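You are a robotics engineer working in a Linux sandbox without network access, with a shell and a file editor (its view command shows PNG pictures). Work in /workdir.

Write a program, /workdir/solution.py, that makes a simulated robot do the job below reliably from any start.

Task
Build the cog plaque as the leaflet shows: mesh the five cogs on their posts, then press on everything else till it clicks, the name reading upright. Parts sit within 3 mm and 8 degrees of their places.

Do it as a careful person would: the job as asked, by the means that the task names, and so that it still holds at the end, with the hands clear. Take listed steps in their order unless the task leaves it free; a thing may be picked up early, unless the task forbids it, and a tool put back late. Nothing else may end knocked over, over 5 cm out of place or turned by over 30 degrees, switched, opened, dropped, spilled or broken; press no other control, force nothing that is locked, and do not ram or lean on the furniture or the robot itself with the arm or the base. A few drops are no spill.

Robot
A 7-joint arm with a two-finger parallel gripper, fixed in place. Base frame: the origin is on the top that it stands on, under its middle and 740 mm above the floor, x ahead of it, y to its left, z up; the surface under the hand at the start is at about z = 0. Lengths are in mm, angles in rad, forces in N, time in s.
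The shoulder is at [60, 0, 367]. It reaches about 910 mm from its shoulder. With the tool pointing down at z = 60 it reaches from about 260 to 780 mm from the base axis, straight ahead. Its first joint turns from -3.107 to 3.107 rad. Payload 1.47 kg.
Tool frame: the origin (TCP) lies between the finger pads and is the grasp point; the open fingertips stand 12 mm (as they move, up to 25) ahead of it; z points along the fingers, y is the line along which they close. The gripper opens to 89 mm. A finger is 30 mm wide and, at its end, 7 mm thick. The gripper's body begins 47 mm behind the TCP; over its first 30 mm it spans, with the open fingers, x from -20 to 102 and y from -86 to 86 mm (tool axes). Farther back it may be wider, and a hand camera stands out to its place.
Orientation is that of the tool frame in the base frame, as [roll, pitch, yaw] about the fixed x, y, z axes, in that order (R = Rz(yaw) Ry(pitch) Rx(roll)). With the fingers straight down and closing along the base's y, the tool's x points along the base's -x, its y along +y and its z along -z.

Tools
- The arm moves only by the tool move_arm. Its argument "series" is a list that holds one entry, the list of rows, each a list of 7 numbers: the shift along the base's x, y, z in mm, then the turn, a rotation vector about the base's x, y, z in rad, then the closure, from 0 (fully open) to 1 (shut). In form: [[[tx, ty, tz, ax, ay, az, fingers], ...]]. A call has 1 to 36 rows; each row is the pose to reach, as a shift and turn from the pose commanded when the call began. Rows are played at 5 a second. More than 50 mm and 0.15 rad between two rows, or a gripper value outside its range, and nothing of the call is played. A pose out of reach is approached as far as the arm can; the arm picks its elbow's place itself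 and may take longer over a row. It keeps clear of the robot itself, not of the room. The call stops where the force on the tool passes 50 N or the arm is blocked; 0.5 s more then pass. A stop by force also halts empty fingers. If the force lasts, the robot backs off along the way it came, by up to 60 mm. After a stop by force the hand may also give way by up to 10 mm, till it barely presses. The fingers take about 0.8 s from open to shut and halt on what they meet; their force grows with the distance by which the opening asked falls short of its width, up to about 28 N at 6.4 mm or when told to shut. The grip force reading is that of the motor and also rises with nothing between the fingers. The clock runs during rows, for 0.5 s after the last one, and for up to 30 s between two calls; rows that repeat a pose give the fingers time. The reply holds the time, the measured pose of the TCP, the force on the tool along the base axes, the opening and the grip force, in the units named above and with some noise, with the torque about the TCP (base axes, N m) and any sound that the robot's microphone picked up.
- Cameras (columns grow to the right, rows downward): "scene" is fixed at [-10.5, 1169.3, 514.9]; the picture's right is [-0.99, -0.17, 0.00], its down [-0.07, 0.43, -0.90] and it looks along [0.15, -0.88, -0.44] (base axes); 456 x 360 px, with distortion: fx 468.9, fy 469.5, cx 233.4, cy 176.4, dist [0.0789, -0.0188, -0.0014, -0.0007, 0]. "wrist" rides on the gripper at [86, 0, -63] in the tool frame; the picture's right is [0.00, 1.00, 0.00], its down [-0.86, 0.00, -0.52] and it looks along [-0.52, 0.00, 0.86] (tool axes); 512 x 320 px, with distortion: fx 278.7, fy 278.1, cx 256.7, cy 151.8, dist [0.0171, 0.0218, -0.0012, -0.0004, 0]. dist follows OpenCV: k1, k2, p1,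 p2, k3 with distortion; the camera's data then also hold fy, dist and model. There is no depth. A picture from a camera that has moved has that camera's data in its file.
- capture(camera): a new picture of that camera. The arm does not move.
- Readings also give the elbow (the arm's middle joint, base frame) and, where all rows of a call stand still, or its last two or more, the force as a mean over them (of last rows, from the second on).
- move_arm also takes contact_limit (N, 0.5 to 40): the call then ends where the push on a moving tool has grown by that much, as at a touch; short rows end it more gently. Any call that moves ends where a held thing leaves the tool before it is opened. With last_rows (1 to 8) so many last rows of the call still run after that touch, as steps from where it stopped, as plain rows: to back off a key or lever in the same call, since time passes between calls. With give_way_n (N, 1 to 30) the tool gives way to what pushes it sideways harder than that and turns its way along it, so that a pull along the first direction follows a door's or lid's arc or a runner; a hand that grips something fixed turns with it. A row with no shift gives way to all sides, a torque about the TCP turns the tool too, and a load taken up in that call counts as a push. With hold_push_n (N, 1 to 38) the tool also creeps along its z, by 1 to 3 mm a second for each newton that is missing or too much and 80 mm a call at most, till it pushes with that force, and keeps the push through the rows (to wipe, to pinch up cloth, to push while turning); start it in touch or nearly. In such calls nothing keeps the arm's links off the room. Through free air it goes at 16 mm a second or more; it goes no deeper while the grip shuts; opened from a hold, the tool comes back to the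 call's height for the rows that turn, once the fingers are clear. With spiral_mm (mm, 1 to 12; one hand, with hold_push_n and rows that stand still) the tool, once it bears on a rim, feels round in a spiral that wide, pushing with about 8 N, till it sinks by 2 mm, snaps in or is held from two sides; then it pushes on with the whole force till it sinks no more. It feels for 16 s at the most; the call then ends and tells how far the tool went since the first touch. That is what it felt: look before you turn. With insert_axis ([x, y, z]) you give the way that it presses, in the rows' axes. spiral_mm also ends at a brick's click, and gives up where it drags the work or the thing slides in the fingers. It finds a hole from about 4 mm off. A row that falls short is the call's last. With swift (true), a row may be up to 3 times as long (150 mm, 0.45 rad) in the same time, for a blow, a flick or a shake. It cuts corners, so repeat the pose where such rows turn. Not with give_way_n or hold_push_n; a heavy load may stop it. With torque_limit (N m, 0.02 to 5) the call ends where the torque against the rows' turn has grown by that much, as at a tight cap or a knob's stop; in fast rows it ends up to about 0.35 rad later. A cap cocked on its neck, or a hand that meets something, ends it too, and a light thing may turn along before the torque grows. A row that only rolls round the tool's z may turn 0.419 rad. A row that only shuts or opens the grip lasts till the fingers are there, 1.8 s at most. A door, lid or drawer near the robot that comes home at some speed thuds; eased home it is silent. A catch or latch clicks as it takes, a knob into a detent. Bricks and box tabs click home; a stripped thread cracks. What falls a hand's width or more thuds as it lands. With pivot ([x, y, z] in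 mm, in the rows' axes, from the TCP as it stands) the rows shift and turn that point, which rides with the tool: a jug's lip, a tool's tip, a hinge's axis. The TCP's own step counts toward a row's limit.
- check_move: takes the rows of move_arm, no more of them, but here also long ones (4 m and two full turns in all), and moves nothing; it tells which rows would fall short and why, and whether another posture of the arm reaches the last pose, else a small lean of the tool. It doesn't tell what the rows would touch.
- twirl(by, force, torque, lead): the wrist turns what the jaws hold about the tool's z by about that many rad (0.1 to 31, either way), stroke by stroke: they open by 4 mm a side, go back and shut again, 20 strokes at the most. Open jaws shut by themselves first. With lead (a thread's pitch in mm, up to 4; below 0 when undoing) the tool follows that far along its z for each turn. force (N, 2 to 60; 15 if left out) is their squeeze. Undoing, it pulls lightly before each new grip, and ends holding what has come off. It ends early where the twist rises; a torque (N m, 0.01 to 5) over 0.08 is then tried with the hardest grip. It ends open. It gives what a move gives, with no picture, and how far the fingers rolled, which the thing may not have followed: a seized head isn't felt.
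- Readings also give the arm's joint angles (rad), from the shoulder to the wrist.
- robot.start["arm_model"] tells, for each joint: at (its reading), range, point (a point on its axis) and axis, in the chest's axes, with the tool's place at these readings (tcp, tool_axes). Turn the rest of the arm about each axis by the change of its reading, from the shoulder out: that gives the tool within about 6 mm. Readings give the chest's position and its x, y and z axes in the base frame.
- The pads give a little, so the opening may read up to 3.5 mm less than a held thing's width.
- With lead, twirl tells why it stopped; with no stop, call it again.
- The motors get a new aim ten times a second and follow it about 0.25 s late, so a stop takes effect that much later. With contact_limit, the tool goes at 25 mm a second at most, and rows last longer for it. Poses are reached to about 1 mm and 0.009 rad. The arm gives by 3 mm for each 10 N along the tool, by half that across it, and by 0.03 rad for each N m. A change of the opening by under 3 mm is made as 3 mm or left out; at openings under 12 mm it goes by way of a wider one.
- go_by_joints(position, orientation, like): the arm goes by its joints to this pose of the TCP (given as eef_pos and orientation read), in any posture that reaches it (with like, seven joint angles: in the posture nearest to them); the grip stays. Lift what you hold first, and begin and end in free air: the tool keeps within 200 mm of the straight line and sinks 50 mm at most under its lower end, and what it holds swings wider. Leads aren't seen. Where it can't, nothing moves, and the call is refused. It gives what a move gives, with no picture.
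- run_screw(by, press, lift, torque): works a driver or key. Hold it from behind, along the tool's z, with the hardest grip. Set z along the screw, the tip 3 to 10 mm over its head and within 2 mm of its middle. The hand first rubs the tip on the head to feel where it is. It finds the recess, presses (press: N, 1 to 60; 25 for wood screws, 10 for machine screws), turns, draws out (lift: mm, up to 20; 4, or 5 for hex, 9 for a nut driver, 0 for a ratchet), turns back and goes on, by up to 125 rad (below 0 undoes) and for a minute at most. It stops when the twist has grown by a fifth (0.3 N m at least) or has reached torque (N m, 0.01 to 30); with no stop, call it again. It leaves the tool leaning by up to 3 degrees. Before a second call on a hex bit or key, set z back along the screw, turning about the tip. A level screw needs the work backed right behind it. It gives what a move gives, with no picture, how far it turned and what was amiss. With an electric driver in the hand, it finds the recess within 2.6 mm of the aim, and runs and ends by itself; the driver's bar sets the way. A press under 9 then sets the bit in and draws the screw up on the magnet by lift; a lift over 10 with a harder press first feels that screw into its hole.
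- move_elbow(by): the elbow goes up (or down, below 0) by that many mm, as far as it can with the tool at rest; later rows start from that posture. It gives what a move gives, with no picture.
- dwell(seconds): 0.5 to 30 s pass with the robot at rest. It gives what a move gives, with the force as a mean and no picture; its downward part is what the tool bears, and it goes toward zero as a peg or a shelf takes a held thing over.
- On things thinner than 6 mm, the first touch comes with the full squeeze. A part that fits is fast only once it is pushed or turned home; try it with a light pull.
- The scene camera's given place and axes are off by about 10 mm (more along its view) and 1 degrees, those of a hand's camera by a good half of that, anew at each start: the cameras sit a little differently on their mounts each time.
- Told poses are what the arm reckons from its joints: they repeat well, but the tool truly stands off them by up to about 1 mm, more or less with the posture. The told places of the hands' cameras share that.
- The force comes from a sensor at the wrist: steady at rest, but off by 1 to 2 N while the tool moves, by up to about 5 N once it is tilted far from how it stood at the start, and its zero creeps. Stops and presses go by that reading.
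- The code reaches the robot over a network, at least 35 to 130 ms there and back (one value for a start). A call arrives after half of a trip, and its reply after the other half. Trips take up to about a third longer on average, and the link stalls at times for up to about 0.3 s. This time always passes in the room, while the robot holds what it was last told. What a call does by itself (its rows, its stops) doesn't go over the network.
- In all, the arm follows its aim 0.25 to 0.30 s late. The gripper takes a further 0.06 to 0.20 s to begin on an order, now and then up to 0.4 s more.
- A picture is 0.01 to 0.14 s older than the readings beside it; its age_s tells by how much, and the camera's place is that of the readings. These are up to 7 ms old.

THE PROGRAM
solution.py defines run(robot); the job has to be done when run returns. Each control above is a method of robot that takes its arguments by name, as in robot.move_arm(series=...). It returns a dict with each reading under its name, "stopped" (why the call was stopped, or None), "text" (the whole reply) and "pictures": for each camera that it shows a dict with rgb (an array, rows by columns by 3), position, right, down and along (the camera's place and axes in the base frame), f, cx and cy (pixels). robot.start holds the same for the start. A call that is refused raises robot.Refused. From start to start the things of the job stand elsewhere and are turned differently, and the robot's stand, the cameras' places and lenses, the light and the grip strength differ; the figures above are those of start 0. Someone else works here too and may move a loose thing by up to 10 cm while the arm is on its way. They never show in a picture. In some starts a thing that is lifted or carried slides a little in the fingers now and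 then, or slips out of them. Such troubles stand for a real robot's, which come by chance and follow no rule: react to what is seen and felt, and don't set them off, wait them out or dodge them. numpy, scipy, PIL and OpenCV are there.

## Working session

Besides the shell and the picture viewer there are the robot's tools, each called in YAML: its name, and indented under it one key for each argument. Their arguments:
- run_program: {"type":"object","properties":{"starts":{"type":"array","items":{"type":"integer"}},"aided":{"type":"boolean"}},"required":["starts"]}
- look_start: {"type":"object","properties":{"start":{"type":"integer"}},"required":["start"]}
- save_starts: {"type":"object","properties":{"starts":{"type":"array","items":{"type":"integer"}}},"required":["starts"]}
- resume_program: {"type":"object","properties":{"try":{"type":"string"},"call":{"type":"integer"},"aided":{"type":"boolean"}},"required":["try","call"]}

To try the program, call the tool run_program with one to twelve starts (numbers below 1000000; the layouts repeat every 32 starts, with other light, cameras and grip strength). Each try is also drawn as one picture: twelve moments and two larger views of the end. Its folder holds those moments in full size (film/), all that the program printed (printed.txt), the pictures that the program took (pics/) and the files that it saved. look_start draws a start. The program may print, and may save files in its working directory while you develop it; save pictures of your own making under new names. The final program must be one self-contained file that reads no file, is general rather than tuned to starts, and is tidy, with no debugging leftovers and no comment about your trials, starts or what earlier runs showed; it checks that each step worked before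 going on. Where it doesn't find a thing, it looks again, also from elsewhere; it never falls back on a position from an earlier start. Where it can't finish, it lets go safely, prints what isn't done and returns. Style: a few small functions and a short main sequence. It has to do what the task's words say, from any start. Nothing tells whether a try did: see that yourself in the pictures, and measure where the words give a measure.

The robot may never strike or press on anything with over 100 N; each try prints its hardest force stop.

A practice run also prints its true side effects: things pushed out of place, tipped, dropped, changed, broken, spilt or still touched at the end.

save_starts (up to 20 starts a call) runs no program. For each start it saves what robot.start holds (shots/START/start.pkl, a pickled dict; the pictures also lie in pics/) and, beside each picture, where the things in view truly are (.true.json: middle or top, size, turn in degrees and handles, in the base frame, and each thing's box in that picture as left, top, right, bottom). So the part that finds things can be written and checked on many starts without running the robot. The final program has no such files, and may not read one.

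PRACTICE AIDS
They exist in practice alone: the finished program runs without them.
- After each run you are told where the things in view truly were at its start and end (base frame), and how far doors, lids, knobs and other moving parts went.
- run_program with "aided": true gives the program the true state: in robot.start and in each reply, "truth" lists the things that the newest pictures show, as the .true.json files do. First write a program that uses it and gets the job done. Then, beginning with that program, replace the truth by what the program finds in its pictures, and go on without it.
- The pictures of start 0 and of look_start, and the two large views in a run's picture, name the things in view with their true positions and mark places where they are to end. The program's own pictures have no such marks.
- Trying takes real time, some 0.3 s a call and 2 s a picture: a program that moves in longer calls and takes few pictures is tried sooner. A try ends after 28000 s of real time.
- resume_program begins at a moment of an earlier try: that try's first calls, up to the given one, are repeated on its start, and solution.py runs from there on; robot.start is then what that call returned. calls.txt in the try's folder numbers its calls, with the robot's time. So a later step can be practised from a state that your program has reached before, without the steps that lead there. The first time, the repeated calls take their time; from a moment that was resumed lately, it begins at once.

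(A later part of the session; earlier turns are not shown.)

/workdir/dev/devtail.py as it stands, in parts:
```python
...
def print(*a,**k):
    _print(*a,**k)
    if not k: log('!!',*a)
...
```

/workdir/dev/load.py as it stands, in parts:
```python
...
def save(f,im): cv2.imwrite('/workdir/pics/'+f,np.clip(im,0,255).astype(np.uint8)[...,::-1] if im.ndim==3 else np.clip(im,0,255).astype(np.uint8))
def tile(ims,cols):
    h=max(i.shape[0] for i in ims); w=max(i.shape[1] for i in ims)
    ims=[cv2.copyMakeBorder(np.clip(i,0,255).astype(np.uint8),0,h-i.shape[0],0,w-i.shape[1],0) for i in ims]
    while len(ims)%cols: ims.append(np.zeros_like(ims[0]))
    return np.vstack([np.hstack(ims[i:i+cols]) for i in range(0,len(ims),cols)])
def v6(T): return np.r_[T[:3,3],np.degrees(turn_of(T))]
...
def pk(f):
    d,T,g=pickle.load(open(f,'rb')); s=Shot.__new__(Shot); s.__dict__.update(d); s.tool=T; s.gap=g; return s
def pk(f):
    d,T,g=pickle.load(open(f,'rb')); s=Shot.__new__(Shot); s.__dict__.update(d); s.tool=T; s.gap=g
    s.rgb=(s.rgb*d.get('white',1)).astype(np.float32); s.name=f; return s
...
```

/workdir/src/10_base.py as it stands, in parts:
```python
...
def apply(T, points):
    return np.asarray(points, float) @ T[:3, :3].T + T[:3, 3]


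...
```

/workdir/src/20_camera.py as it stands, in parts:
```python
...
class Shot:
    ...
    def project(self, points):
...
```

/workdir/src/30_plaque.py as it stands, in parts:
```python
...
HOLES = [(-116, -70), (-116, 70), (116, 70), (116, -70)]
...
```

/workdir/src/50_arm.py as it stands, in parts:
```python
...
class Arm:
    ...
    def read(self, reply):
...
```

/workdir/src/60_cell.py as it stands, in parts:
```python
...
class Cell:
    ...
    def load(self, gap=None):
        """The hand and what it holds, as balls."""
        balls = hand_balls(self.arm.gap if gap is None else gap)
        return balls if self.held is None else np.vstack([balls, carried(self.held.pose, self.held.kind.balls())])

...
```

run_program:
  starts: [15,16,17,18,19,20,21,22,23,24,25,26]
  aided: true

```text
start 15: the program ran to its end; ended at 95 s after 63 calls; force stops 0; side effects: none; picture: runs/022_start15/film.png
truly, at the start (base frame, mm): brass cog middle [349.0, 525.0, 15.0], turned -90.0 degrees; steel cog middle [402.0, 628.0, 15.0], turned 78.0 degrees; copper cog middle [332.0, 683.0, 15.0], turned 12.0 degrees; teal cog middle [257.0, 515.0, 15.0], turned -21.0 degrees; iron cog middle [145.0, 667.0, 14.0], turned -16.0 degrees; pink rose cap middle [107.0, 288.0, 9.0], turned 129.0 degrees; pink rose cap middle [405.0, 321.0, 15.0], turned -106.0 degrees; pink rose cap middle [233.0, 602.0, 15.0], turned -72.0 degrees; pink rose cap middle [380.0, 95.0, 15.0], turned -90.0 degrees; pink rose cap middle [108.0, 391.0, 9.0], turned -138.0 degrees; pearl pin middle [297.0, 27.0, 13.0], turned 60.0 degrees; pearl pin middle [254.0, 15.0, 13.0], turned 14.0 degrees; pearl pin middle [435.0, 91.0, 7.0], turned 110.0 degrees; pearl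 pin middle [260.0, 47.0, 13.0], turned -21.0 degrees; crank knob middle [330.0, -81.0, 6.0], turned -19.0 degrees; clock dial middle [290.0, 113.0, 11.0], turned 47.0 degrees
truly, at the end (base frame, mm): brass cog middle [349.0, 525.0, 15.0], turned -90.0 degrees; steel cog middle [402.0, 628.0, 15.0], turned 78.0 degrees; copper cog middle [332.0, 683.0, 15.0], turned 12.0 degrees; teal cog middle [257.0, 515.0, 15.0], turned -21.0 degrees; iron cog middle [145.0, 667.0, 14.0], turned -16.0 degrees; pink rose cap middle [107.0, 288.0, 9.0], turned 129.0 degrees; pink rose cap middle [405.0, 321.0, 15.0], turned -106.0 degrees; pink rose cap middle [233.0, 602.0, 15.0], turned -72.0 degrees; pink rose cap middle [108.0, 391.0, 9.0], turned -138.0 degrees; pearl pin middle [254.0, 15.0, 13.0], turned 14.0 degrees; pearl pin middle [260.0, 47.0, 13.0], turned -21.0 degrees; name plate middle [214.0, 105.0, 11.0], turned -75.0 degrees; slate plaque middle [279.0, 325.0, 27.0], turned -90.0 degrees; cog project board middle [279.0, 325.0, 9.0], turned -90.0 degrees

start 16: the program ran to its end; ended at 99 s after 72 calls; force stops 0; side effects: none; picture: runs/022_start16/film.png
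truly, at the start (base frame, mm): brass cog middle [349.0, 575.0, 15.0], turned -90.0 degrees; steel cog middle [249.0, 638.0, 15.0], turned 15.0 degrees; copper cog middle [404.0, 704.0, 15.0], turned 169.0 degrees; teal cog middle [257.0, 565.0, 15.0], turned -21.0 degrees; iron cog middle [214.0, 758.0, 14.0], turned 116.0 degrees; pink rose cap middle [107.0, 407.0, 9.0], turned -125.0 degrees; pink rose cap middle [347.0, 209.0, 15.0], turned -178.0 degrees; pink rose cap middle [115.0, 512.0, 9.0], turned 38.0 degrees; pink rose cap middle [398.0, 124.0, 15.0], turned -91.0 degrees; pink rose cap middle [151.0, 684.0, 15.0], turned -166.0 degrees; pearl pin middle [325.0, 138.0, 14.0], turned -96.0 degrees; pearl pin middle [298.0, 89.0, 13.0], turned 162.0 degrees; pearl pin middle [379.0, 62.0, 14.0], turned -68.0 degrees; crank knob middle [270.0, -33.0, 6.0], turned 47.0 degrees; clock dial middle [399.0, 301.0, 11.0], turned -3.0 degrees; name plate middle [224.0, 125.0, 11.0], turned 112.0 degrees
truly, at the end (base frame, mm): brass cog middle [349.0, 575.0, 15.0], turned -90.0 degrees; steel cog middle [249.0, 638.0, 15.0], turned 15.0 degrees; copper cog middle [404.0, 704.0, 15.0], turned 169.0 degrees; teal cog middle [257.0, 565.0, 15.0], turned -21.0 degrees; iron cog middle [214.0, 758.0, 14.0], turned 116.0 degrees; pink rose cap middle [107.0, 407.0, 9.0], turned -125.0 degrees; pink rose cap middle [115.0, 512.0, 9.0], turned 38.0 degrees; pink rose cap middle [151.0, 684.0, 15.0], turned -166.0 degrees; pearl pin middle [325.0, 138.0, 14.0], turned -96.0 degrees; pearl pin middle [298.0, 89.0, 13.0], turned 162.0 degrees; crank knob middle [270.0, -33.0, 6.0], turned 47.0 degrees; name plate middle [224.0, 125.0, 11.0], turned 112.0 degrees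; slate plaque middle [279.0, 375.0, 27.0], turned -90.0 degrees; cog project board middle [279.0, 375.0, 9.0], turned -90.0 degrees

start 17: the program ran to its end; ended at 97 s after 69 calls; force stops 0; side effects: none; picture: runs/022_start17/film.png
truly, at the start (base frame, mm): brass cog middle [689.0, 195.0, 15.0], turned -135.0 degrees; steel cog middle [766.0, 394.0, 12.0], turned 52.0 degrees; copper cog middle [841.0, 266.0, 15.0], turned -166.0 degrees; teal cog middle [617.0, 253.0, 15.0], turned -66.0 degrees; iron cog middle [696.0, 433.0, 15.0], turned 61.0 degrees; pink rose cap middle [366.0, 215.0, 9.0], turned 75.0 degrees; pink rose cap middle [577.0, 10.0, 15.0], turned -137.0 degrees; pink rose cap middle [633.0, 370.0, 15.0], turned -107.0 degrees; pink rose cap middle [213.0, -162.0, 13.0], turned 17.0 degrees; pink rose cap middle [407.0, 236.0, 9.0], turned -131.0 degrees; pearl pin middle [336.0, -188.0, 13.0], turned -170.0 degrees; pearl pin middle [330.0, -128.0, 13.0], turned 178.0 degrees; pearl pin middle [338.0, -236.0, 13.0], turned 125.0 degrees; pearl pin middle [231.0, -84.0, 13.0], turned 55.0 degrees; crank knob middle [287.0, -92.0, 12.0], turned -163.0 degrees; clock dial middle [348.0, -33.0, 11.0], turned -45.0 degrees
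truly, at the end (base frame, mm): brass cog middle [689.0, 195.0, 15.0], turned -135.0 degrees; steel cog middle [766.0, 394.0, 12.0], turned 52.0 degrees; copper cog middle [841.0, 266.0, 15.0], turned -166.0 degrees; teal cog middle [617.0, 253.0, 15.0], turned -66.0 degrees; iron cog middle [696.0, 433.0, 15.0], turned 61.0 degrees; pink rose cap middle [366.0, 215.0, 9.0], turned 75.0 degrees; pink rose cap middle [633.0, 370.0, 15.0], turned -107.0 degrees; pink rose cap middle [213.0, -162.0, 13.0], turned 17.0 degrees; pink rose cap middle [407.0, 236.0, 9.0], turned -131.0 degrees; pearl pin middle [336.0, -188.0, 13.0], turned -170.0 degrees; pearl pin middle [330.0, -128.0, 13.0], turned 178.0 degrees; pearl pin middle [338.0, -236.0, 13.0], turned 125.0 degrees; pearl pin middle [231.0, -84.0, 13.0], turned 55.0 degrees; crank knob middle [287.0, -92.0, 12.0], turned -163.0 degrees; clock dial middle [348.0, -33.0, 11.0], turned -45.0 degrees; name plate middle [342.0, 149.0, 9.0], turned 12.0 degrees

start 18: the program ran to its end; ended at 119 s after 76 calls; force stops 0; side effects: none; picture: runs/022_start18/film.png
truly, at the start (base frame, mm): brass cog middle [349.0, 475.0, 15.0], turned -90.0 degrees; steel cog middle [256.0, 639.0, 15.0], turned -68.0 degrees; copper cog middle [361.0, 635.0, 15.0], turned 161.0 degrees; teal cog middle [269.0, 454.0, 15.0], turned 105.0 degrees; iron cog middle [134.0, 597.0, 12.0], turned 127.0 degrees; pink rose cap middle [204.0, 535.0, 15.0], turned -58.0 degrees; pink rose cap middle [362.0, 88.0, 15.0], turned -144.0 degrees; pink rose cap middle [136.0, 364.0, 9.0], turned 63.0 degrees; pink rose cap middle [315.0, 19.0, 15.0], turned -89.0 degrees; pink rose cap middle [37.0, 461.0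, 9.0], turned -132.0 degrees; pearl pin middle [271.0, 29.0, 13.0], turned 41.0 degrees; pearl pin middle [292.0, -39.0, 13.0], turned 163.0 degrees; crank knob middle [422.0, -54.0, 9.0], turned -86.0 degrees; clock dial middle [304.0, 90.0, 11.0], turned -90.0 degrees; name plate middle [219.0, 75.0, 11.0], turned -90.0 degrees; slate plaque middle [279.0, 275.0, 27.0], turned -90.0 degrees
truly, at the end (base frame, mm): brass cog middle [349.0, 475.0, 15.0], turned -90.0 degrees; steel cog middle [256.0, 639.0, 15.0], turned -68.0 degrees; copper cog middle [361.0, 635.0, 15.0], turned 161.0 degrees; teal cog middle [269.0, 454.0, 15.0], turned 105.0 degrees; iron cog middle [134.0, 597.0, 12.0], turned 127.0 degrees; pink rose cap middle [204.0, 535.0, 15.0], turned -58.0 degrees; pink rose cap middle [362.0, 88.0, 15.0], turned -144.0 degrees; pink rose cap middle [136.0, 364.0, 9.0], turned 63.0 degrees; pink rose cap middle [315.0, 19.0, 15.0], turned -89.0 degrees; pink rose cap middle [37.0, 461.0, 9.0], turned -132.0 degrees; pearl pin middle [271.0, 29.0, 13.0], turned 41.0 degrees; pearl pin middle [213.0, -46.0, 13.0], turned 141.0 degrees; pearl pin middle [347.0, -101.0, 13.0], turned -180.0 degrees; pearl pin middle [292.0, -39.0, 13.0], turned 163.0 degrees; clock dial middle [304.0, 90.0, 11.0], turned -90.0 degrees; name plate middle [219.0, 75.0, 11.0], turned -90.0 degrees

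start 19: the program ran to its end; ended at 122 s after 81 calls; force stops 0; side effects: none; picture: runs/022_start19/film.png
truly, at the start (base frame, mm): brass cog middle [349.0, 525.0, 15.0], turned -90.0 degrees; steel cog middle [181.0, 688.0, 15.0], turned -89.0 degrees; copper cog middle [413.0, 657.0, 14.0], turned 126.0 degrees; teal cog middle [257.0, 515.0, 15.0], turned -21.0 degrees; iron cog middle [273.0, 718.0, 12.0], turned -21.0 degrees; pink rose cap middle [201.0, 557.0, 15.0], turned -90.0 degrees; pink rose cap middle [302.0, 114.0, 15.0], turned 155.0 degrees; pink rose cap middle [131.0, 545.0, 10.0], turned -73.0 degrees; pink rose cap middle [381.0, 63.0, 15.0], turned -7.0 degrees; pink rose cap middle [111.0, 486.0, 9.0], turned 162.0 degrees; pearl pin middle [227.0, 9.0, 13.0], turned 4.0 degrees; pearl pin middle [268.0, 39.0, 13.0], turned 164.0 degrees; pearl pin middle [342.0, 80.0, 14.0], turned -33.0 degrees; crank knob middle [236.0, -52.0, 12.0], turned -95.0 degrees; clock dial middle [284.0, 164.0, 11.0], turned 89.0 degrees; name plate middle [147.0, 375.0, 11.0], turned 81.0 degrees
truly, at the end (base frame, mm): brass cog middle [349.0, 525.0, 15.0], turned -90.0 degrees; steel cog middle [181.0, 688.0, 15.0], turned -89.0 degrees; copper cog middle [413.0, 657.0, 14.0], turned 126.0 degrees; teal cog middle [257.0, 515.0, 15.0], turned -21.0 degrees; iron cog middle [273.0, 718.0, 12.0], turned -21.0 degrees; pink rose cap middle [201.0, 557.0, 15.0], turned -90.0 degrees; pink rose cap middle [302.0, 114.0, 15.0], turned 155.0 degrees; pink rose cap middle [131.0, 545.0, 10.0], turned -73.0 degrees; pink rose cap middle [111.0, 486.0, 9.0], turned 162.0 degrees; pearl pin middle [227.0, 9.0, 13.0], turned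 4.0 degrees; pearl pin middle [268.0, 39.0, 13.0], turned 164.0 degrees; crank knob middle [236.0, -52.0, 12.0], turned -95.0 degrees; clock dial middle [284.0, 164.0, 11.0], turned 89.0 degrees; name plate middle [147.0, 375.0, 11.0], turned 81.0 degrees; slate plaque middle [279.0, 325.0, 27.0], turned -90.0 degrees; cog project board middle [279.0, 325.0, 9.0], turned -90.0 degrees

start 20: the program ran to its end; ended at 98 s after 68 calls; force stops 0; side effects: none; picture: runs/022_start20/film.png
truly, at the start (base frame, mm): brass cog middle [349.0, 475.0, 15.0], turned -90.0 degrees; steel cog middle [413.0, 585.0, 13.0], turned 114.0 degrees; copper cog middle [283.0, 652.0, 15.0], turned 128.0 degrees; teal cog middle [275.0, 446.0, 15.0], turned -18.0 degrees; iron cog middle [189.0, 661.0, 13.0], turned -87.0 degrees; pink rose cap middle [203.0, 556.0, 15.0], turned -61.0 degrees; pink rose cap middle [403.0, 158.0, 15.0], turned 114.0 degrees; pink rose cap middle [134.0, 412.0, 9.0], turned -87.0 degrees; pink rose cap middle [380.0, 45.0, 15.0], turned -90.0 degrees; pink rose cap middle [158.0, 584.0, 15.0], turned 147.0 degrees; pearl pin middle [298.0, -32.0, 13.0], turned 156.0 degrees; pearl pin middle [318.0, 33.0, 13.0], turned -160.0 degrees; pearl pin middle [290.0, -101.0, 13.0], turned -148.0 degrees; pearl pin middle [408.0, -70.0, 13.0], turned -115.0 degrees; crank knob middle [431.0, 9.0, 6.0], turned 59.0 degrees; clock dial middle [373.0, 92.0, 11.0], turned -46.0 degrees
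truly, at the end (base frame, mm): brass cog middle [349.0, 475.0, 15.0], turned -90.0 degrees; copper cog middle [283.0, 652.0, 15.0], turned 128.0 degrees; teal cog middle [275.0, 446.0, 15.0], turned -18.0 degrees; iron cog middle [189.0, 661.0, 13.0], turned -87.0 degrees; pink rose cap middle [203.0, 556.0, 15.0], turned -61.0 degrees; pink rose cap middle [403.0, 158.0, 15.0], turned 114.0 degrees; pink rose cap middle [134.0, 412.0, 9.0], turned -87.0 degrees; pink rose cap middle [380.0, 45.0, 15.0], turned -90.0 degrees; pink rose cap middle [158.0, 584.0, 15.0], turned 147.0 degrees; pearl pin middle [298.0, -32.0, 13.0], turned 156.0 degrees; pearl pin middle [318.0, 33.0, 13.0], turned -160.0 degrees; pearl pin middle [290.0, -101.0, 13.0], turned -148.0 degrees; pearl pin middle [408.0, -70.0, 13.0], turned -115.0 degrees; crank knob middle [431.0, 9.0, 6.0], turned 59.0 degrees; clock dial middle [373.0, 92.0, 11.0], turned -46.0 degrees; name plate middle [210.0, 49.0, 11.0], turned -92.0 degrees

start 21: the program ran to its end; ended at 96 s after 65 calls; force stops 0; side effects: none; picture: runs/022_start21/film.png
truly, at the start (base frame, mm): brass cog middle [689.0, 195.0, 15.0], turned -135.0 degrees; steel cog middle [744.0, 354.0, 15.0], turned -85.0 degrees; copper cog middle [675.0, 306.0, 15.0], turned 39.0 degrees; teal cog middle [617.0, 253.0, 15.0], turned -66.0 degrees; iron cog middle [678.0, 453.0, 15.0], turned -105.0 degrees; pink rose cap middle [610.0, 323.0, 15.0], turned 126.0 degrees; pink rose cap middle [634.0, 77.0, 15.0], turned 156.0 degrees; pink rose cap middle [486.0, 356.0, 9.0], turned 156.0 degrees; pink rose cap middle [319.0, -60.0, 15.0], turned 34.0 degrees; pink rose cap middle [572.0, 391.0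, 10.0], turned -134.0 degrees; pearl pin middle [267.0, -114.0, 13.0], turned 111.0 degrees; pearl pin middle [355.0, -219.0, 13.0], turned -148.0 degrees; crank knob middle [354.0, -139.0, 12.0], turned -151.0 degrees; clock dial middle [385.0, -45.0, 11.0], turned -135.0 degrees; name plate middle [378.0, 239.0, 5.0], turned 44.0 degrees; slate plaque middle [498.0, 103.0, 27.0], turned -135.0 degrees
truly, at the end (base frame, mm): brass cog middle [689.0, 195.0, 15.0], turned -135.0 degrees; steel cog middle [744.0, 354.0, 15.0], turned -85.0 degrees; copper cog middle [675.0, 306.0, 15.0], turned 39.0 degrees; teal cog middle [617.0, 253.0, 15.0], turned -66.0 degrees; iron cog middle [678.0, 453.0, 15.0], turned -105.0 degrees; pink rose cap middle [610.0, 323.0, 15.0], turned 126.0 degrees; pink rose cap middle [634.0, 77.0, 15.0], turned 156.0 degrees; pink rose cap middle [486.0, 356.0, 9.0], turned 156.0 degrees; pink rose cap middle [319.0, -60.0, 15.0], turned 34.0 degrees; pink rose cap middle [572.0, 391.0, 10.0], turned -134.0 degrees; pearl pin middle [267.0, -114.0, 13.0], turned 111.0 degrees; pearl pin middle [355.0, -219.0, 13.0], turned -148.0 degrees; pearl pin middle [195.0, -157.0, 7.0], turned -153.0 degrees; pearl pin middle [288.0, -139.0, 13.0], turned 177.0 degrees; crank knob middle [354.0, -139.0, 12.0], turned -151.0 degrees; clock dial middle [385.0, -45.0, 11.0], turned -135.0 degrees

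start 22: the program ran to its end; ended at 88 s after 60 calls; force stops 0; side effects: none; picture: runs/022_start22/film.png
truly, at the start (base frame, mm): brass cog middle [349.0, 475.0, 15.0], turned -90.0 degrees; steel cog middle [316.0, 665.0, 12.0], turned 168.0 degrees; copper cog middle [397.0, 621.0, 15.0], turned -158.0 degrees; teal cog middle [246.0, 445.0, 15.0], turned 117.0 degrees; iron cog middle [163.0, 630.0, 15.0], turned 8.0 degrees; pink rose cap middle [121.0, 369.0, 9.0], turned -138.0 degrees; pink rose cap middle [395.0, 179.0, 15.0], turned 78.0 degrees; pink rose cap middle [77.0, 484.0, 9.0], turned 135.0 degrees; pink rose cap middle [370.0, -93.0, 15.0], turned 112.0 degrees; pink rose cap middle [154.0, 265.0, 15.0], turned -91.0 degrees; pearl pin middle [239.0, -138.0, 7.0], turned -23.0 degrees; pearl pin middle [269.0, -193.0, 8.0], turned 63.0 degrees; pearl pin middle [432.0, -89.0, 7.0], turned -80.0 degrees; pearl pin middle [324.0, 30.0, 13.0], turned -161.0 degrees; crank knob middle [314.0, -25.0, 12.0], turned 128.0 degrees; clock dial middle [304.0, 90.0, 11.0], turned -90.0 degrees
truly, at the end (base frame, mm): brass cog middle [349.0, 475.0, 15.0], turned -90.0 degrees; steel cog middle [316.0, 665.0, 12.0], turned 168.0 degrees; copper cog middle [397.0, 621.0, 15.0], turned -158.0 degrees; teal cog middle [246.0, 445.0, 15.0], turned 117.0 degrees; iron cog middle [163.0, 630.0, 15.0], turned 8.0 degrees; pink rose cap middle [121.0, 369.0, 9.0], turned -138.0 degrees; pink rose cap middle [395.0, 179.0, 15.0], turned 78.0 degrees; pink rose cap middle [77.0, 484.0, 9.0], turned 135.0 degrees; pink rose cap middle [370.0, -93.0, 15.0], turned 112.0 degrees; pink rose cap middle [154.0, 265.0, 15.0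], turned -91.0 degrees; pearl pin middle [239.0, -138.0, 7.0], turned -23.0 degrees; pearl pin middle [269.0, -193.0, 8.0], turned 63.0 degrees; pearl pin middle [432.0, -89.0, 7.0], turned -80.0 degrees; pearl pin middle [324.0, 30.0, 13.0], turned -161.0 degrees; crank knob middle [314.0, -25.0, 12.0], turned 128.0 degrees; clock dial middle [304.0, 90.0, 11.0], turned -90.0 degrees

start 23: the program ran to its end; ended at 111 s after 76 calls; force stops 0; side effects: none; picture: runs/022_start23/film.png
truly, at the start (base frame, mm): brass cog middle [349.0, 525.0, 15.0], turned -90.0 degrees; steel cog middle [308.0, 639.0, 15.0], turned -163.0 degrees; copper cog middle [202.0, 691.0, 15.0], turned -40.0 degrees; teal cog middle [257.0, 515.0, 15.0], turned -21.0 degrees; iron cog middle [352.0, 712.0, 13.0], turned 78.0 degrees; pink rose cap middle [98.0, 243.0, 9.0], turned 174.0 degrees; pink rose cap middle [403.0, 212.0, 15.0], turned -92.0 degrees; pink rose cap middle [79.0, 472.0, 9.0], turned -135.0 degrees; pink rose cap middle [286.0, 89.0, 15.0], turned 47.0 degrees; pink rose cap middle [118.0, 313.0, 9.0], turned 129.0 degrees; pearl pin middle [292.0, 12.0, 13.0], turned -11.0 degrees; pearl pin middle [378.0, 0.0, 13.0], turned 5.0 degrees; pearl pin middle [452.0, 6.0, 8.0], turned -83.0 degrees; crank knob middle [251.0, 20.0, 12.0], turned 146.0 degrees; clock dial middle [320.0, 158.0, 11.0], turned 108.0 degrees; name plate middle [209.0, 85.0, 11.0], turned 102.0 degrees
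truly, at the end (base frame, mm): brass cog middle [349.0, 525.0, 15.0], turned -90.0 degrees; steel cog middle [308.0, 639.0, 15.0], turned -163.0 degrees; copper cog middle [202.0, 691.0, 15.0], turned -40.0 degrees; teal cog middle [257.0, 515.0, 15.0], turned -21.0 degrees; iron cog middle [352.0, 712.0, 13.0], turned 78.0 degrees; pink rose cap middle [98.0, 243.0, 9.0], turned 174.0 degrees; pink rose cap middle [403.0, 212.0, 15.0], turned -92.0 degrees; pink rose cap middle [79.0, 472.0, 9.0], turned -135.0 degrees; pink rose cap middle [286.0, 89.0, 15.0], turned 47.0 degrees; pink rose cap middle [118.0, 313.0, 9.0], turned 129.0 degrees; pearl pin middle [292.0, 12.0, 13.0], turned -11.0 degrees; pearl pin middle [378.0, 0.0, 13.0], turned 5.0 degrees; pearl pin middle [452.0, 6.0, 8.0], turned -83.0 degrees; clock dial middle [320.0, 158.0, 11.0], turned 108.0 degrees; name plate middle [209.0, 85.0, 11.0], turned 102.0 degrees; slate plaque middle [279.0, 325.0, 27.0], turned -90.0 degrees

start 24: the program ran to its end; ended at 83 s after 64 calls; force stops 0; side effects: none; picture: runs/022_start24/film.png
truly, at the start (base frame, mm): brass cog middle [689.0, 195.0, 15.0], turned -135.0 degrees; steel cog middle [834.0, 302.0, 15.0], turned 72.0 degrees; copper cog middle [767.0, 258.0, 15.0], turned -89.0 degrees; teal cog middle [632.0, 254.0, 15.0], turned 158.0 degrees; iron cog middle [704.0, 324.0, 15.0], turned 155.0 degrees; pink rose cap middle [633.0, 362.0, 15.0], turned 93.0 degrees; pink rose cap middle [345.0, -11.0, 15.0], turned 140.0 degrees; pink rose cap middle [388.0, 230.0, 9.0], turned -34.0 degrees; pink rose cap middle [326.0, -245.0, 15.0], turned -36.0 degrees; pink rose cap middle [373.0, 177.0, 9.0],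 turned -65.0 degrees; pearl pin middle [536.0, -167.0, 8.0], turned 5.0 degrees; pearl pin middle [320.0, -52.0, 13.0], turned -123.0 degrees; pearl pin middle [353.0, -151.0, 13.0], turned -50.0 degrees; crank knob middle [296.0, -109.0, 12.0], turned 143.0 degrees; clock dial middle [392.0, -57.0, 11.0], turned -15.0 degrees; name plate middle [264.0, -62.0, 11.0], turned 123.0 degrees
truly, at the end (base frame, mm): brass cog middle [689.0, 195.0, 15.0], turned -135.0 degrees; steel cog middle [834.0, 302.0, 15.0], turned 72.0 degrees; copper cog middle [767.0, 258.0, 15.0], turned -89.0 degrees; teal cog middle [632.0, 254.0, 15.0], turned 158.0 degrees; iron cog middle [704.0, 324.0, 15.0], turned 155.0 degrees; pink rose cap middle [633.0, 362.0, 15.0], turned 93.0 degrees; pink rose cap middle [345.0, -11.0, 15.0], turned 140.0 degrees; pink rose cap middle [388.0, 230.0, 9.0], turned -34.0 degrees; pink rose cap middle [326.0, -245.0, 15.0], turned -36.0 degrees; pink rose cap middle [373.0, 177.0, 9.0], turned -65.0 degrees; pearl pin middle [320.0, -52.0, 13.0], turned -123.0 degrees; pearl pin middle [353.0, -151.0, 13.0], turned -50.0 degrees; crank knob middle [296.0, -109.0, 12.0], turned 143.0 degrees; clock dial middle [392.0, -57.0, 11.0], turned -15.0 degrees; name plate middle [264.0, -62.0, 11.0], turned 123.0 degrees; slate plaque middle [498.0, 103.0, 27.0], turned -135.0 degrees

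start 25: the program ran to its end; ended at 121 s after 76 calls; force stops 0; side effects: none; picture: runs/022_start25/film.png
truly, at the start (base frame, mm): brass cog middle [349.0, 475.0, 15.0], turned -90.0 degrees; steel cog middle [284.0, 570.0, 15.0], turned 179.0 degrees; copper cog middle [341.0, 641.0, 15.0], turned 0.0 degrees; teal cog middle [262.0, 496.0, 15.0], turned -108.0 degrees; iron cog middle [180.0, 650.0, 15.0], turned -36.0 degrees; pink rose cap middle [134.0, 526.0, 9.0], turned 177.0 degrees; pink rose cap middle [407.0, 189.0, 15.0], turned 9.0 degrees; pink rose cap middle [88.0, 490.0, 9.0], turned 158.0 degrees; pink rose cap middle [370.0, -91.0, 16.0], turned 70.0 degrees; pink rose cap middle [152.0, 474.0, 15.0], turned -97.0 degrees; pearl pin middle [340.0, -22.0, 13.0], turned -82.0 degrees; pearl pin middle [249.0, -70.0, 21.0], turned -90.0 degrees; pearl pin middle [407.0, 4.0, 13.0], turned 94.0 degrees; pearl pin middle [282.0, -40.0, 13.0], turned 29.0 degrees; clock dial middle [315.0, 60.0, 11.0], turned -144.0 degrees; name plate middle [219.0, 75.0, 11.0], turned -90.0 degrees
truly, at the end (base frame, mm): brass cog middle [349.0, 475.0, 15.0], turned -90.0 degrees; steel cog middle [284.0, 570.0, 15.0], turned 179.0 degrees; copper cog middle [341.0, 641.0, 15.0], turned 0.0 degrees; teal cog middle [262.0, 496.0, 15.0], turned -108.0 degrees; iron cog middle [180.0, 650.0, 15.0], turned -36.0 degrees; pink rose cap middle [134.0, 526.0, 9.0], turned 177.0 degrees; pink rose cap middle [407.0, 189.0, 15.0], turned 9.0 degrees; pink rose cap middle [88.0, 490.0, 9.0], turned 158.0 degrees; pink rose cap middle [370.0, -91.0, 16.0], turned 70.0 degrees; pink rose cap middle [152.0, 474.0, 15.0], turned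 -97.0 degrees; pearl pin middle [340.0, -22.0, 13.0], turned -82.0 degrees; pearl pin middle [249.0, -70.0, 21.0], turned -90.0 degrees; pearl pin middle [407.0, 4.0, 13.0], turned 94.0 degrees; pearl pin middle [282.0, -40.0, 13.0], turned 29.0 degrees; crank knob middle [314.0, -89.0, 12.0], turned -81.0 degrees; clock dial middle [315.0, 60.0, 11.0], turned -144.0 degrees

start 26: the program ran to its end; ended at 108 s after 70 calls; force stops 0; side effects: none; picture: runs/022_start26/film.png
truly, at the start (base frame, mm): brass cog middle [349.0, 475.0, 15.0], turned -90.0 degrees; steel cog middle [391.0, 671.0, 12.0], turned 145.0 degrees; copper cog middle [414.0, 563.0, 14.0], turned -52.0 degrees; teal cog middle [257.0, 465.0, 15.0], turned -21.0 degrees; iron cog middle [303.0, 668.0, 12.0], turned 128.0 degrees; pink rose cap middle [109.0, 251.0, 9.0], turned 33.0 degrees; pink rose cap middle [393.0, 232.0, 15.0], turned 156.0 degrees; pink rose cap middle [194.0, 553.0, 15.0], turned -104.0 degrees; pink rose cap middle [366.0, -12.0, 15.0], turned -83.0 degrees; pink rose cap middle [186.0, 462.0, 15.0], turned 141.0 degrees; pearl pin middle [189.0, -70.0, 21.0], turned -90.0 degrees; pearl pin middle [405.0, -51.0, 13.0], turned -100.0 degrees; pearl pin middle [327.0, -47.0, 13.0], turned 27.0 degrees; pearl pin middle [442.0, -16.0, 8.0], turned 133.0 degrees; crank knob middle [321.0, -119.0, 6.0], turned 1.0 degrees; clock dial middle [316.0, 84.0, 11.0], turned -39.0 degrees
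truly, at the end (base frame, mm): brass cog middle [349.0, 475.0, 15.0], turned -90.0 degrees; steel cog middle [391.0, 671.0, 12.0], turned 145.0 degrees; copper cog middle [414.0, 563.0, 14.0], turned -52.0 degrees; teal cog middle [257.0, 465.0, 15.0], turned -21.0 degrees; iron cog middle [303.0, 668.0, 12.0], turned 128.0 degrees; pink rose cap middle [109.0, 251.0, 9.0], turned 33.0 degrees; pink rose cap middle [393.0, 232.0, 15.0], turned 156.0 degrees; pink rose cap middle [194.0, 553.0, 15.0], turned -104.0 degrees; pink rose cap middle [366.0, -12.0, 15.0], turned -83.0 degrees; pink rose cap middle [186.0, 462.0, 15.0], turned 141.0 degrees; pearl pin middle [189.0, -70.0, 21.0], turned -90.0 degrees; pearl pin middle [405.0, -51.0, 13.0], turned -100.0 degrees; pearl pin middle [327.0, -47.0, 13.0], turned 27.0 degrees; pearl pin middle [442.0, -16.0, 8.0], turned 133.0 degrees; crank knob middle [321.0, -119.0, 6.0], turned 1.0 degrees; clock dial middle [316.0, 84.0, 11.0], turned -39.0 degrees
```

run_program:
  starts: [27,28,29,30,31,1]
  aided: true

```text
start 27: the program ran to its end; ended at 101 s after 68 calls; force stops 0; side effects: none; picture: runs/023_start27/film.png
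truly, at the start (base frame, mm): brass cog middle [349.0, 475.0, 15.0], turned -90.0 degrees; steel cog middle [274.0, 560.0, 15.0], turned -67.0 degrees; copper cog middle [369.0, 643.0, 15.0], turned -65.0 degrees; teal cog middle [272.0, 478.0, 15.0], turned 133.0 degrees; iron cog middle [253.0, 657.0, 14.0], turned -151.0 degrees; pink rose cap middle [172.0, 492.0, 15.0], turned -105.0 degrees; pink rose cap middle [397.0, 369.0, 15.0], turned 49.0 degrees; pink rose cap middle [223.0, 533.0, 15.0], turned 110.0 degrees; pink rose cap middle [337.0, -94.0, 15.0], turned 21.0 degrees; pink rose cap middle [121.0, 406.0, 9.0], turned 111.0 degrees; pearl pin middle [265.0, -25.0, 13.0], turned -136.0 degrees; pearl pin middle [388.0, -46.0, 13.0], turned -137.0 degrees; pearl pin middle [422.0, -44.0, 7.0], turned -166.0 degrees; clock dial middle [323.0, 69.0, 11.0], turned -64.0 degrees; name plate middle [217.0, 95.0, 11.0], turned 164.0 degrees; cog plaque leaflet middle [538.0, 305.0, 133.0], turned -90.0 degrees
truly, at the end (base frame, mm): brass cog middle [349.0, 475.0, 15.0], turned -90.0 degrees; steel cog middle [274.0, 560.0, 15.0], turned -67.0 degrees; copper cog middle [369.0, 643.0, 15.0], turned -65.0 degrees; teal cog middle [272.0, 478.0, 15.0], turned 133.0 degrees; iron cog middle [253.0, 657.0, 14.0], turned -151.0 degrees; pink rose cap middle [172.0, 492.0, 15.0], turned -105.0 degrees; pink rose cap middle [397.0, 369.0, 15.0], turned 49.0 degrees; pink rose cap middle [223.0, 533.0, 15.0], turned 110.0 degrees; pink rose cap middle [337.0, -94.0, 15.0], turned 21.0 degrees; pink rose cap middle [121.0, 406.0, 9.0], turned 111.0 degrees; pearl pin middle [265.0, -25.0, 13.0], turned -136.0 degrees; pearl pin middle [388.0, -46.0,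 13.0], turned -137.0 degrees; pearl pin middle [422.0, -44.0, 7.0], turned -166.0 degrees; crank knob middle [218.0, -44.0, 12.0], turned 154.0 degrees; clock dial middle [323.0, 69.0, 11.0], turned -64.0 degrees; name plate middle [217.0, 95.0, 11.0], turned 164.0 degrees

start 28: the program ran to its end; ended at 104 s after 70 calls; force stops 0; side effects: none; picture: runs/023_start28/film.png
truly, at the start (base frame, mm): brass cog middle [349.0, 575.0, 15.0], turned -90.0 degrees; steel cog middle [267.0, 734.0, 15.0], turned -54.0 degrees; copper cog middle [318.0, 661.0, 15.0], turned 175.0 degrees; teal cog middle [256.0, 549.0, 15.0], turned 119.0 degrees; iron cog middle [187.0, 722.0, 15.0], turned -114.0 degrees; pink rose cap middle [125.0, 528.0, 9.0], turned 179.0 degrees; pink rose cap middle [404.0, 277.0, 15.0], turned -174.0 degrees; pink rose cap middle [68.0, 495.0, 9.0], turned -165.0 degrees; pink rose cap middle [316.0, 92.0, 15.0], turned 176.0 degrees; pink rose cap middle [11.0, 554.0, 9.0], turned 84.0 degrees; pearl pin middle [407.0, 5.0, 13.0], turned 81.0 degrees; pearl pin middle [254.0, 83.0, 13.0], turned -115.0 degrees; crank knob middle [310.0, -26.0, 6.0], turned -75.0 degrees; clock dial middle [347.0, 190.0, 11.0], turned 157.0 degrees; name plate middle [219.0, 175.0, 11.0], turned -90.0 degrees; cog plaque leaflet middle [533.0, 318.0, 133.0], turned -90.0 degrees
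truly, at the end (base frame, mm): brass cog middle [349.0, 575.0, 15.0], turned -90.0 degrees; steel cog middle [267.0, 734.0, 15.0], turned -54.0 degrees; copper cog middle [318.0, 661.0, 15.0], turned 175.0 degrees; teal cog middle [256.0, 549.0, 15.0], turned 119.0 degrees; iron cog middle [187.0, 722.0, 15.0], turned -114.0 degrees; pink rose cap middle [125.0, 528.0, 9.0], turned 179.0 degrees; pink rose cap middle [404.0, 277.0, 15.0], turned -174.0 degrees; pink rose cap middle [68.0, 495.0, 9.0], turned -165.0 degrees; pink rose cap middle [316.0, 92.0, 15.0], turned 176.0 degrees; pink rose cap middle [11.0, 554.0, 9.0], turned 84.0 degrees; pearl pin middle [407.0, 5.0, 13.0], turned 81.0 degrees; pearl pin middle [254.0, 83.0, 13.0], turned -115.0 degrees; crank knob middle [310.0, -26.0, 6.0], turned -75.0 degrees; clock dial middle [347.0, 190.0, 11.0], turned 157.0 degrees; name plate middle [219.0, 175.0, 11.0], turned -90.0 degrees; slate plaque middle [279.0, 375.0, 27.0], turned -90.0 degrees

start 29: the program ran to its end; ended at 102 s after 69 calls; force stops 0; side effects: none; picture: runs/023_start29/film.png
truly, at the start (base frame, mm): brass cog middle [349.0, 425.0, 15.0], turned -90.0 degrees; steel cog middle [146.0, 593.0, 14.0], turned 86.0 degrees; copper cog middle [403.0, 550.0, 15.0], turned 12.0 degrees; teal cog middle [268.0, 405.0, 15.0], turned 84.0 degrees; iron cog middle [320.0, 523.0, 15.0], turned 29.0 degrees; pink rose cap middle [231.0, 485.0, 15.0], turned 29.0 degrees; pink rose cap middle [394.0, 135.0, 15.0], turned 1.0 degrees; pink rose cap middle [135.0, 364.0, 9.0], turned 122.0 degrees; pink rose cap middle [332.0, -144.0, 15.0], turned 120.0 degrees; pink rose cap middle [141.0, 501.0, 13.0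], turned 147.0 degrees; pearl pin middle [399.0, -143.0, 13.0], turned -45.0 degrees; pearl pin middle [259.0, -10.0, 13.0], turned 69.0 degrees; pearl pin middle [341.0, -75.0, 13.0], turned -13.0 degrees; pearl pin middle [274.0, -87.0, 13.0], turned -128.0 degrees; crank knob middle [415.0, -39.0, 10.0], turned 17.0 degrees; clock dial middle [344.0, 24.0, 11.0], turned -25.0 degrees
truly, at the end (base frame, mm): brass cog middle [349.0, 425.0, 15.0], turned -90.0 degrees; steel cog middle [146.0, 593.0, 14.0], turned 86.0 degrees; copper cog middle [403.0, 550.0, 15.0], turned 12.0 degrees; teal cog middle [268.0, 405.0, 15.0], turned 84.0 degrees; iron cog middle [320.0, 523.0, 15.0], turned 29.0 degrees; pink rose cap middle [231.0, 485.0, 15.0], turned 29.0 degrees; pink rose cap middle [394.0, 135.0, 15.0], turned 1.0 degrees; pink rose cap middle [135.0, 364.0, 9.0], turned 122.0 degrees; pink rose cap middle [141.0, 501.0, 13.0], turned 147.0 degrees; crank knob middle [415.0, -39.0, 10.0], turned 17.0 degrees; clock dial middle [344.0, 24.0, 11.0], turned -25.0 degrees; name plate middle [231.0, 60.0, 11.0], turned -10.0 degrees; slate plaque middle [279.0, 225.0, 27.0], turned -90.0 degrees; cog project board middle [279.0, 225.0, 9.0], turned -90.0 degrees

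start 30: the program ran to its end; ended at 84 s after 62 calls; force stops 0; side effects: none; picture: runs/023_start30/film.png
truly, at the start (base frame, mm): brass cog middle [689.0, 195.0, 15.0], turned -135.0 degrees; steel cog middle [699.0, 454.0, 12.0], turned 134.0 degrees; copper cog middle [793.0, 234.0, 15.0], turned 14.0 degrees; teal cog middle [599.0, 244.0, 15.0], turned -132.0 degrees; iron cog middle [802.0, 350.0, 13.0], turned -103.0 degrees; pink rose cap middle [387.0, 239.0, 9.0], turned -109.0 degrees; pink rose cap middle [445.0, -92.0, 15.0], turned -135.0 degrees; pink rose cap middle [634.0, 324.0, 15.0], turned -56.0 degrees; pink rose cap middle [296.0, -110.0, 15.0], turned -100.0 degrees; pink rose cap middle [442.0, 215.0, 15.0], turned 132.0 degrees; pearl pin middle [190.0, -77.0, 21.0], turned -135.0 degrees; pearl pin middle [346.0, -148.0, 13.0], turned -75.0 degrees; crank knob middle [335.0, -88.0, 12.0], turned 24.0 degrees; clock dial middle [385.0, -99.0, 11.0], turned 146.0 degrees; name plate middle [296.0, -5.0, 11.0], turned 67.0 degrees; slate plaque middle [498.0, 103.0, 27.0], turned -135.0 degrees
truly, at the end (base frame, mm): brass cog middle [689.0, 195.0, 15.0], turned -135.0 degrees; steel cog middle [699.0, 454.0, 12.0], turned 134.0 degrees; copper cog middle [793.0, 234.0, 15.0], turned 14.0 degrees; teal cog middle [599.0, 244.0, 15.0], turned -132.0 degrees; iron cog middle [802.0, 350.0, 13.0], turned -103.0 degrees; pink rose cap middle [387.0, 239.0, 9.0], turned -109.0 degrees; pink rose cap middle [445.0, -92.0, 15.0], turned -135.0 degrees; pink rose cap middle [634.0, 324.0, 15.0], turned -56.0 degrees; pink rose cap middle [296.0, -110.0, 15.0], turned -100.0 degrees; pink rose cap middle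 [442.0, 215.0, 15.0], turned 132.0 degrees; pearl pin middle [190.0, -77.0, 21.0], turned -135.0 degrees; pearl pin middle [346.0, -148.0, 13.0], turned -75.0 degrees; crank knob middle [335.0, -88.0, 12.0], turned 24.0 degrees; clock dial middle [385.0, -99.0, 11.0], turned 146.0 degrees; name plate middle [296.0, -5.0, 11.0], turned 67.0 degrees; slate plaque middle [498.0, 103.0, 27.0], turned -135.0 degrees

start 31: the program ran to its end; ended at 117 s after 72 calls; force stops 0; side effects: none; picture: runs/023_start31/film.png
truly, at the start (base frame, mm): brass cog middle [349.0, 525.0, 15.0], turned -90.0 degrees; steel cog middle [300.0, 720.0, 12.0], turned 170.0 degrees; copper cog middle [399.0, 613.0, 15.0], turned 149.0 degrees; teal cog middle [257.0, 515.0, 15.0], turned -21.0 degrees; iron cog middle [135.0, 684.0, 12.0], turned -98.0 degrees; pink rose cap middle [162.0, 377.0, 15.0], turned -122.0 degrees; pink rose cap middle [379.0, 150.0, 15.0], turned -90.0 degrees; pink rose cap middle [105.0, 324.0, 9.0], turned -174.0 degrees; pink rose cap middle [351.0, -41.0, 16.0], turned 76.0 degrees; pink rose cap middle [116.0, 480.0, 9.0], turned -154.0 degrees; pearl pin middle [352.0, 11.0, 13.0], turned -80.0 degrees; pearl pin middle [320.0, 43.0, 13.0], turned 157.0 degrees; pearl pin middle [320.0, 10.0, 13.0], turned -9.0 degrees; pearl pin middle [307.0, 82.0, 13.0], turned -20.0 degrees; crank knob middle [391.0, 29.0, 12.0], turned -144.0 degrees; clock dial middle [304.0, 140.0, 11.0], turned -90.0 degrees
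truly, at the end (base frame, mm): brass cog middle [349.0, 525.0, 15.0], turned -90.0 degrees; steel cog middle [300.0, 720.0, 12.0], turned 170.0 degrees; copper cog middle [399.0, 613.0, 15.0], turned 149.0 degrees; teal cog middle [257.0, 515.0, 15.0], turned -21.0 degrees; iron cog middle [135.0, 684.0, 12.0], turned -98.0 degrees; pink rose cap middle [162.0, 377.0, 15.0], turned -122.0 degrees; pink rose cap middle [379.0, 150.0, 15.0], turned -90.0 degrees; pink rose cap middle [105.0, 324.0, 9.0], turned -174.0 degrees; pink rose cap middle [351.0, -41.0, 16.0], turned 76.0 degrees; pink rose cap middle [116.0, 480.0, 9.0], turned -154.0 degrees; pearl pin middle [352.0, 11.0, 13.0], turned -80.0 degrees; pearl pin middle [320.0, 43.0, 13.0], turned 157.0 degrees; pearl pin middle [320.0, 10.0, 13.0], turned -9.0 degrees; pearl pin middle [307.0, 82.0, 13.0], turned -20.0 degrees; crank knob middle [391.0, 29.0, 12.0], turned -144.0 degrees; clock dial middle [304.0, 140.0, 11.0], turned -90.0 degrees

start 1: the program ran to its end; ended at 35 s after 20 calls; force stops 0; side effects: none; picture: runs/023_start1/film.png
truly, at the start (base frame, mm): brass cog middle [359.0, 467.0, 15.0], turned 158.0 degrees; steel cog middle [274.0, 593.0, 15.0], turned 150.0 degrees; copper cog middle [357.0, 660.0, 14.0], turned -110.0 degrees; teal cog middle [257.0, 465.0, 15.0], turned -21.0 degrees; iron cog middle [183.0, 603.0, 15.0], turned 28.0 degrees; pink rose cap middle [50.0, 434.0, 9.0], turned 6.0 degrees; pink rose cap middle [380.0, 66.0, 15.0], turned 68.0 degrees; pink rose cap middle [188.0, 530.0, 15.0], turned 127.0 degrees; pink rose cap middle [292.0, 16.0, 15.0], turned 31.0 degrees; pink rose cap middle [134.0, 409.0, 9.0], turned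 -5.0 degrees; pearl pin middle [303.0, -45.0, 13.0], turned 113.0 degrees; pearl pin middle [373.0, -129.0, 7.0], turned -53.0 degrees; pearl pin middle [419.0, -51.0, 7.0], turned -91.0 degrees; crank knob middle [253.0, 42.0, 12.0], turned -147.0 degrees; clock dial middle [304.0, 90.0, 11.0], turned -90.0 degrees; name plate middle [107.0, 246.0, 5.0], turned 15.0 degrees
truly, at the end (base frame, mm): brass cog middle [359.0, 467.0, 15.0], turned 158.0 degrees; steel cog middle [274.0, 593.0, 15.0], turned 150.0 degrees; copper cog middle [357.0, 660.0, 14.0], turned -110.0 degrees; teal cog middle [257.0, 465.0, 15.0], turned -21.0 degrees; iron cog middle [183.0, 603.0, 15.0], turned 28.0 degrees; pink rose cap middle [50.0, 434.0, 9.0], turned 6.0 degrees; pink rose cap middle [380.0, 66.0, 15.0], turned 68.0 degrees; pink rose cap middle [188.0, 530.0, 15.0], turned 127.0 degrees; pink rose cap middle [292.0, 16.0, 15.0], turned 31.0 degrees; pink rose cap middle [134.0, 409.0, 9.0], turned -5.0 degrees; pearl pin middle [303.0, -45.0, 13.0], turned 113.0 degrees; pearl pin middle [373.0, -129.0, 7.0], turned -53.0 degrees; pearl pin middle [419.0, -51.0, 7.0], turned -91.0 degrees; crank knob middle [253.0, 42.0, 12.0], turned -147.0 degrees; clock dial middle [304.0, 90.0, 11.0], turned -90.0 degrees; name plate middle [107.0, 246.0, 5.0], turned 15.0 degrees
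the plaque's print is not seen well enough
```

```bash
cd /workdir; cat runs/02[0-3]*/log.txt | cut -c1-150 | head -20; python - <<'E'
exec(open('/workdir/dev/load.py').read())
ims=[]
for r in ('023_start1',):
  for n in range(1,8):
    s=pk(f'runs/{r}/p{n:03d}.pk'); im=np.clip(s.rgb,0,255).astype(np.uint8).copy()
    for u,v in s.project(apply(s.plaque,[(*h,0) for h in HOLES])): cv2.circle(im,(int(u),int(v)),5,(0,255,0))
    ims.append(im); print(v6(s.plaque))
save('a.png',tile(ims,3))
E
```

```text
refused [-0.7  0.2  0.   2.8  2.1 -0.4 -0.2] [-1.4 -0.1  0.   3.1  1.3  0.1  1.2]
refused [-0.7  0.2  0.   2.8  2.1 -0.4 -0.2] [-1.4 -0.1  0.   3.1  1.3  0.1  1.2]
refused [-0.5  0.2  0.   2.8  2.1 -0.4 -0.2] [-1.2 -0.1  0.   3.1  1.2  0.1  1.2]
refused [ 0.7  0.2  0.   2.9  2.1 -0.4 -0.1] [ 0.1 -0.1  0.   3.1  1.5  0.1  1. ]
refused [ 0.5  0.1  0.   2.9  1.3 -0.1 -0.2] [ 0.9  0.2  0.   3.   2.3 -0.3 -0. ]
refused [ 0.3  0.2  0.   2.9  1.4 -0.4 -0.8] [ 0.8  0.2  0.   2.9  2.5 -0.4 -0.1]
refused [-0.1 -0.3 -0.   3.  -1.2  0.3 -2.1] [-1.1  0.   0.   3.  -2.3 -0.2 -2.8]
!! the plaque's print is not seen well enough
[312.89 268.63  20.    -0.    -0.   -90.  ]
[279.77 270.99  20.    -0.    -0.   -90.  ]
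[279.77 270.99  20.    -0.    -0.   -90.  ]
[279.77 270.99  20.    -0.    -0.   -90.  ]
[279.77 270.99  20.    -0.    -0.   -90.  ]
[279.77 270.99  20.    -0.    -0.   -90.  ]
[279.77 270.99  20.    -0.    -0.   -90.  ]
```

View /workdir/pics/a.png

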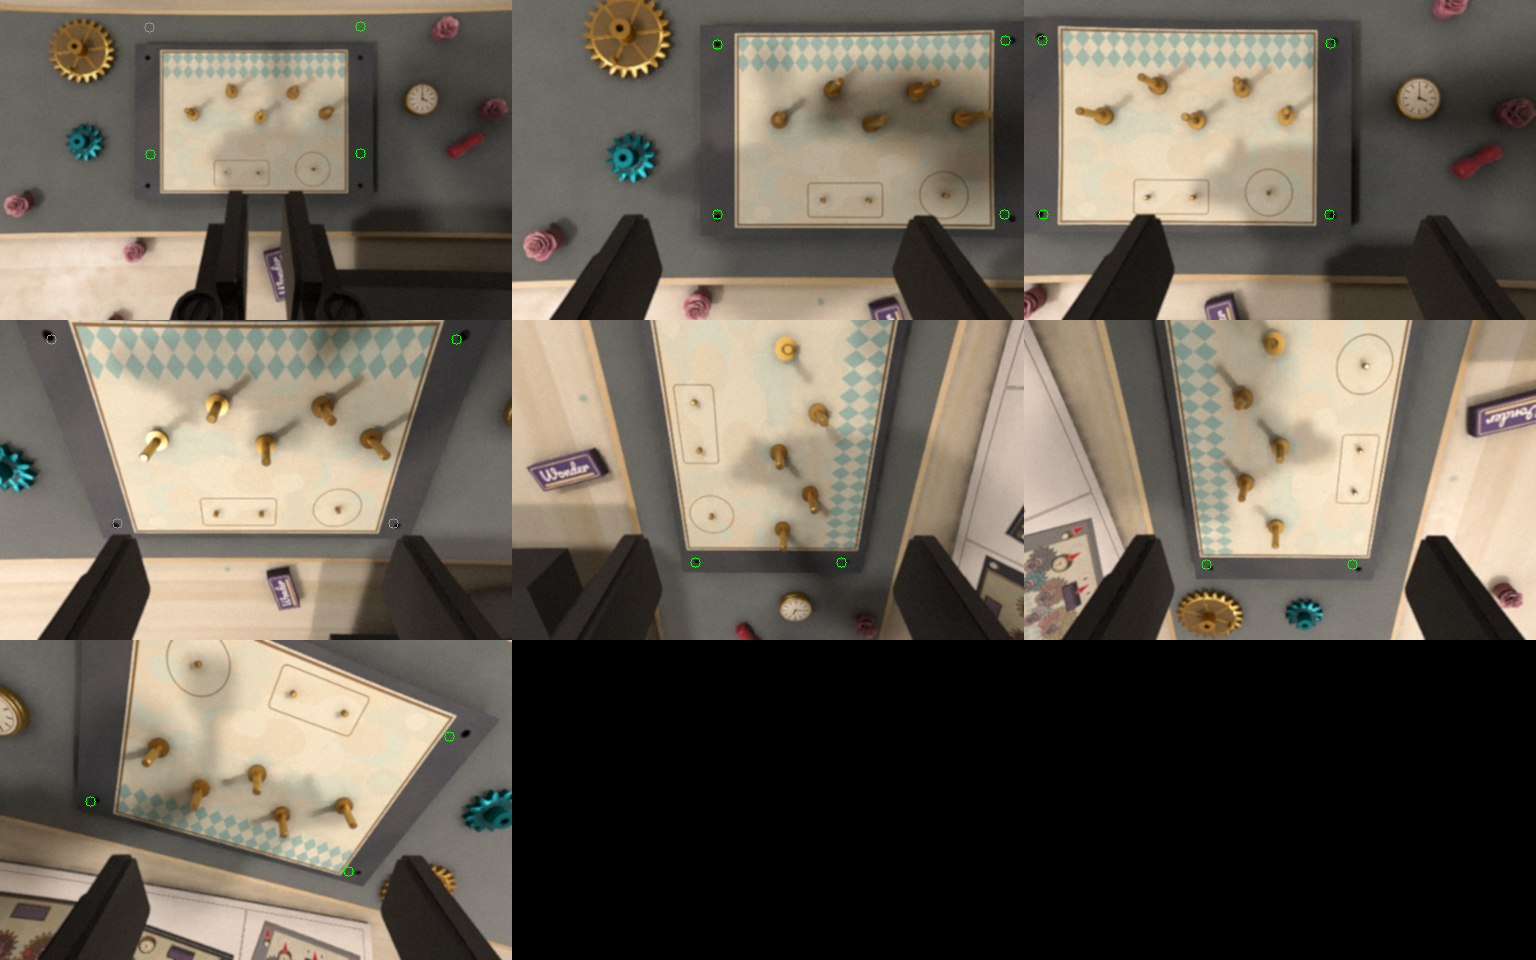

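```bash
cd /workdir; for r in runs/02[0-3]*; do echo $r $(stat -c %y $r/p001.pk | cut -c12-19) $(stat -c %y $r/data.pk | cut -c12-19); done | head -34; nproc
```

```text
runs/020_start2 17:54:34 17:55:31
runs/021_start10 17:56:46 17:57:44
runs/021_start11 17:56:53 17:57:52
runs/021_start12 17:56:11 17:57:21
runs/021_start13 17:56:32 17:57:44
runs/021_start14 17:56:29 17:57:36
runs/021_start3 17:56:11 17:57:16
runs/021_start4 17:56:10 17:57:25
runs/021_start5 17:56:47 17:57:52
runs/021_start6 17:56:46 17:57:32
runs/021_start7 17:56:10 17:57:05
runs/021_start8 17:56:25 17:57:36
runs/021_start9 17:56:27 17:57:38
runs/022_start15 17:58:40 17:59:42
runs/022_start16 17:58:45 17:59:56
runs/022_start17 17:59:01 18:00:05
runs/022_start18 17:58:28 17:59:52
runs/022_start19 17:59:07 18:00:25
runs/022_start20 17:58:28 17:59:39
runs/022_start21 17:58:28 17:59:41
runs/022_start22 17:59:05 18:00:03
runs/022_start23 17:58:26 17:59:49
runs/022_start24 17:58:44 17:59:46
runs/022_start25 17:59:05 18:00:17
runs/022_start26 17:58:45 17:59:59
runs/023_start1 18:01:02 18:01:22
runs/023_start27 18:00:49 18:01:51
runs/023_start28 18:00:49 18:01:57
runs/023_start29 18:01:01 18:02:02
runs/023_start30 18:00:49 18:01:50
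runs/023_start31 18:00:49 18:02:01
2
```

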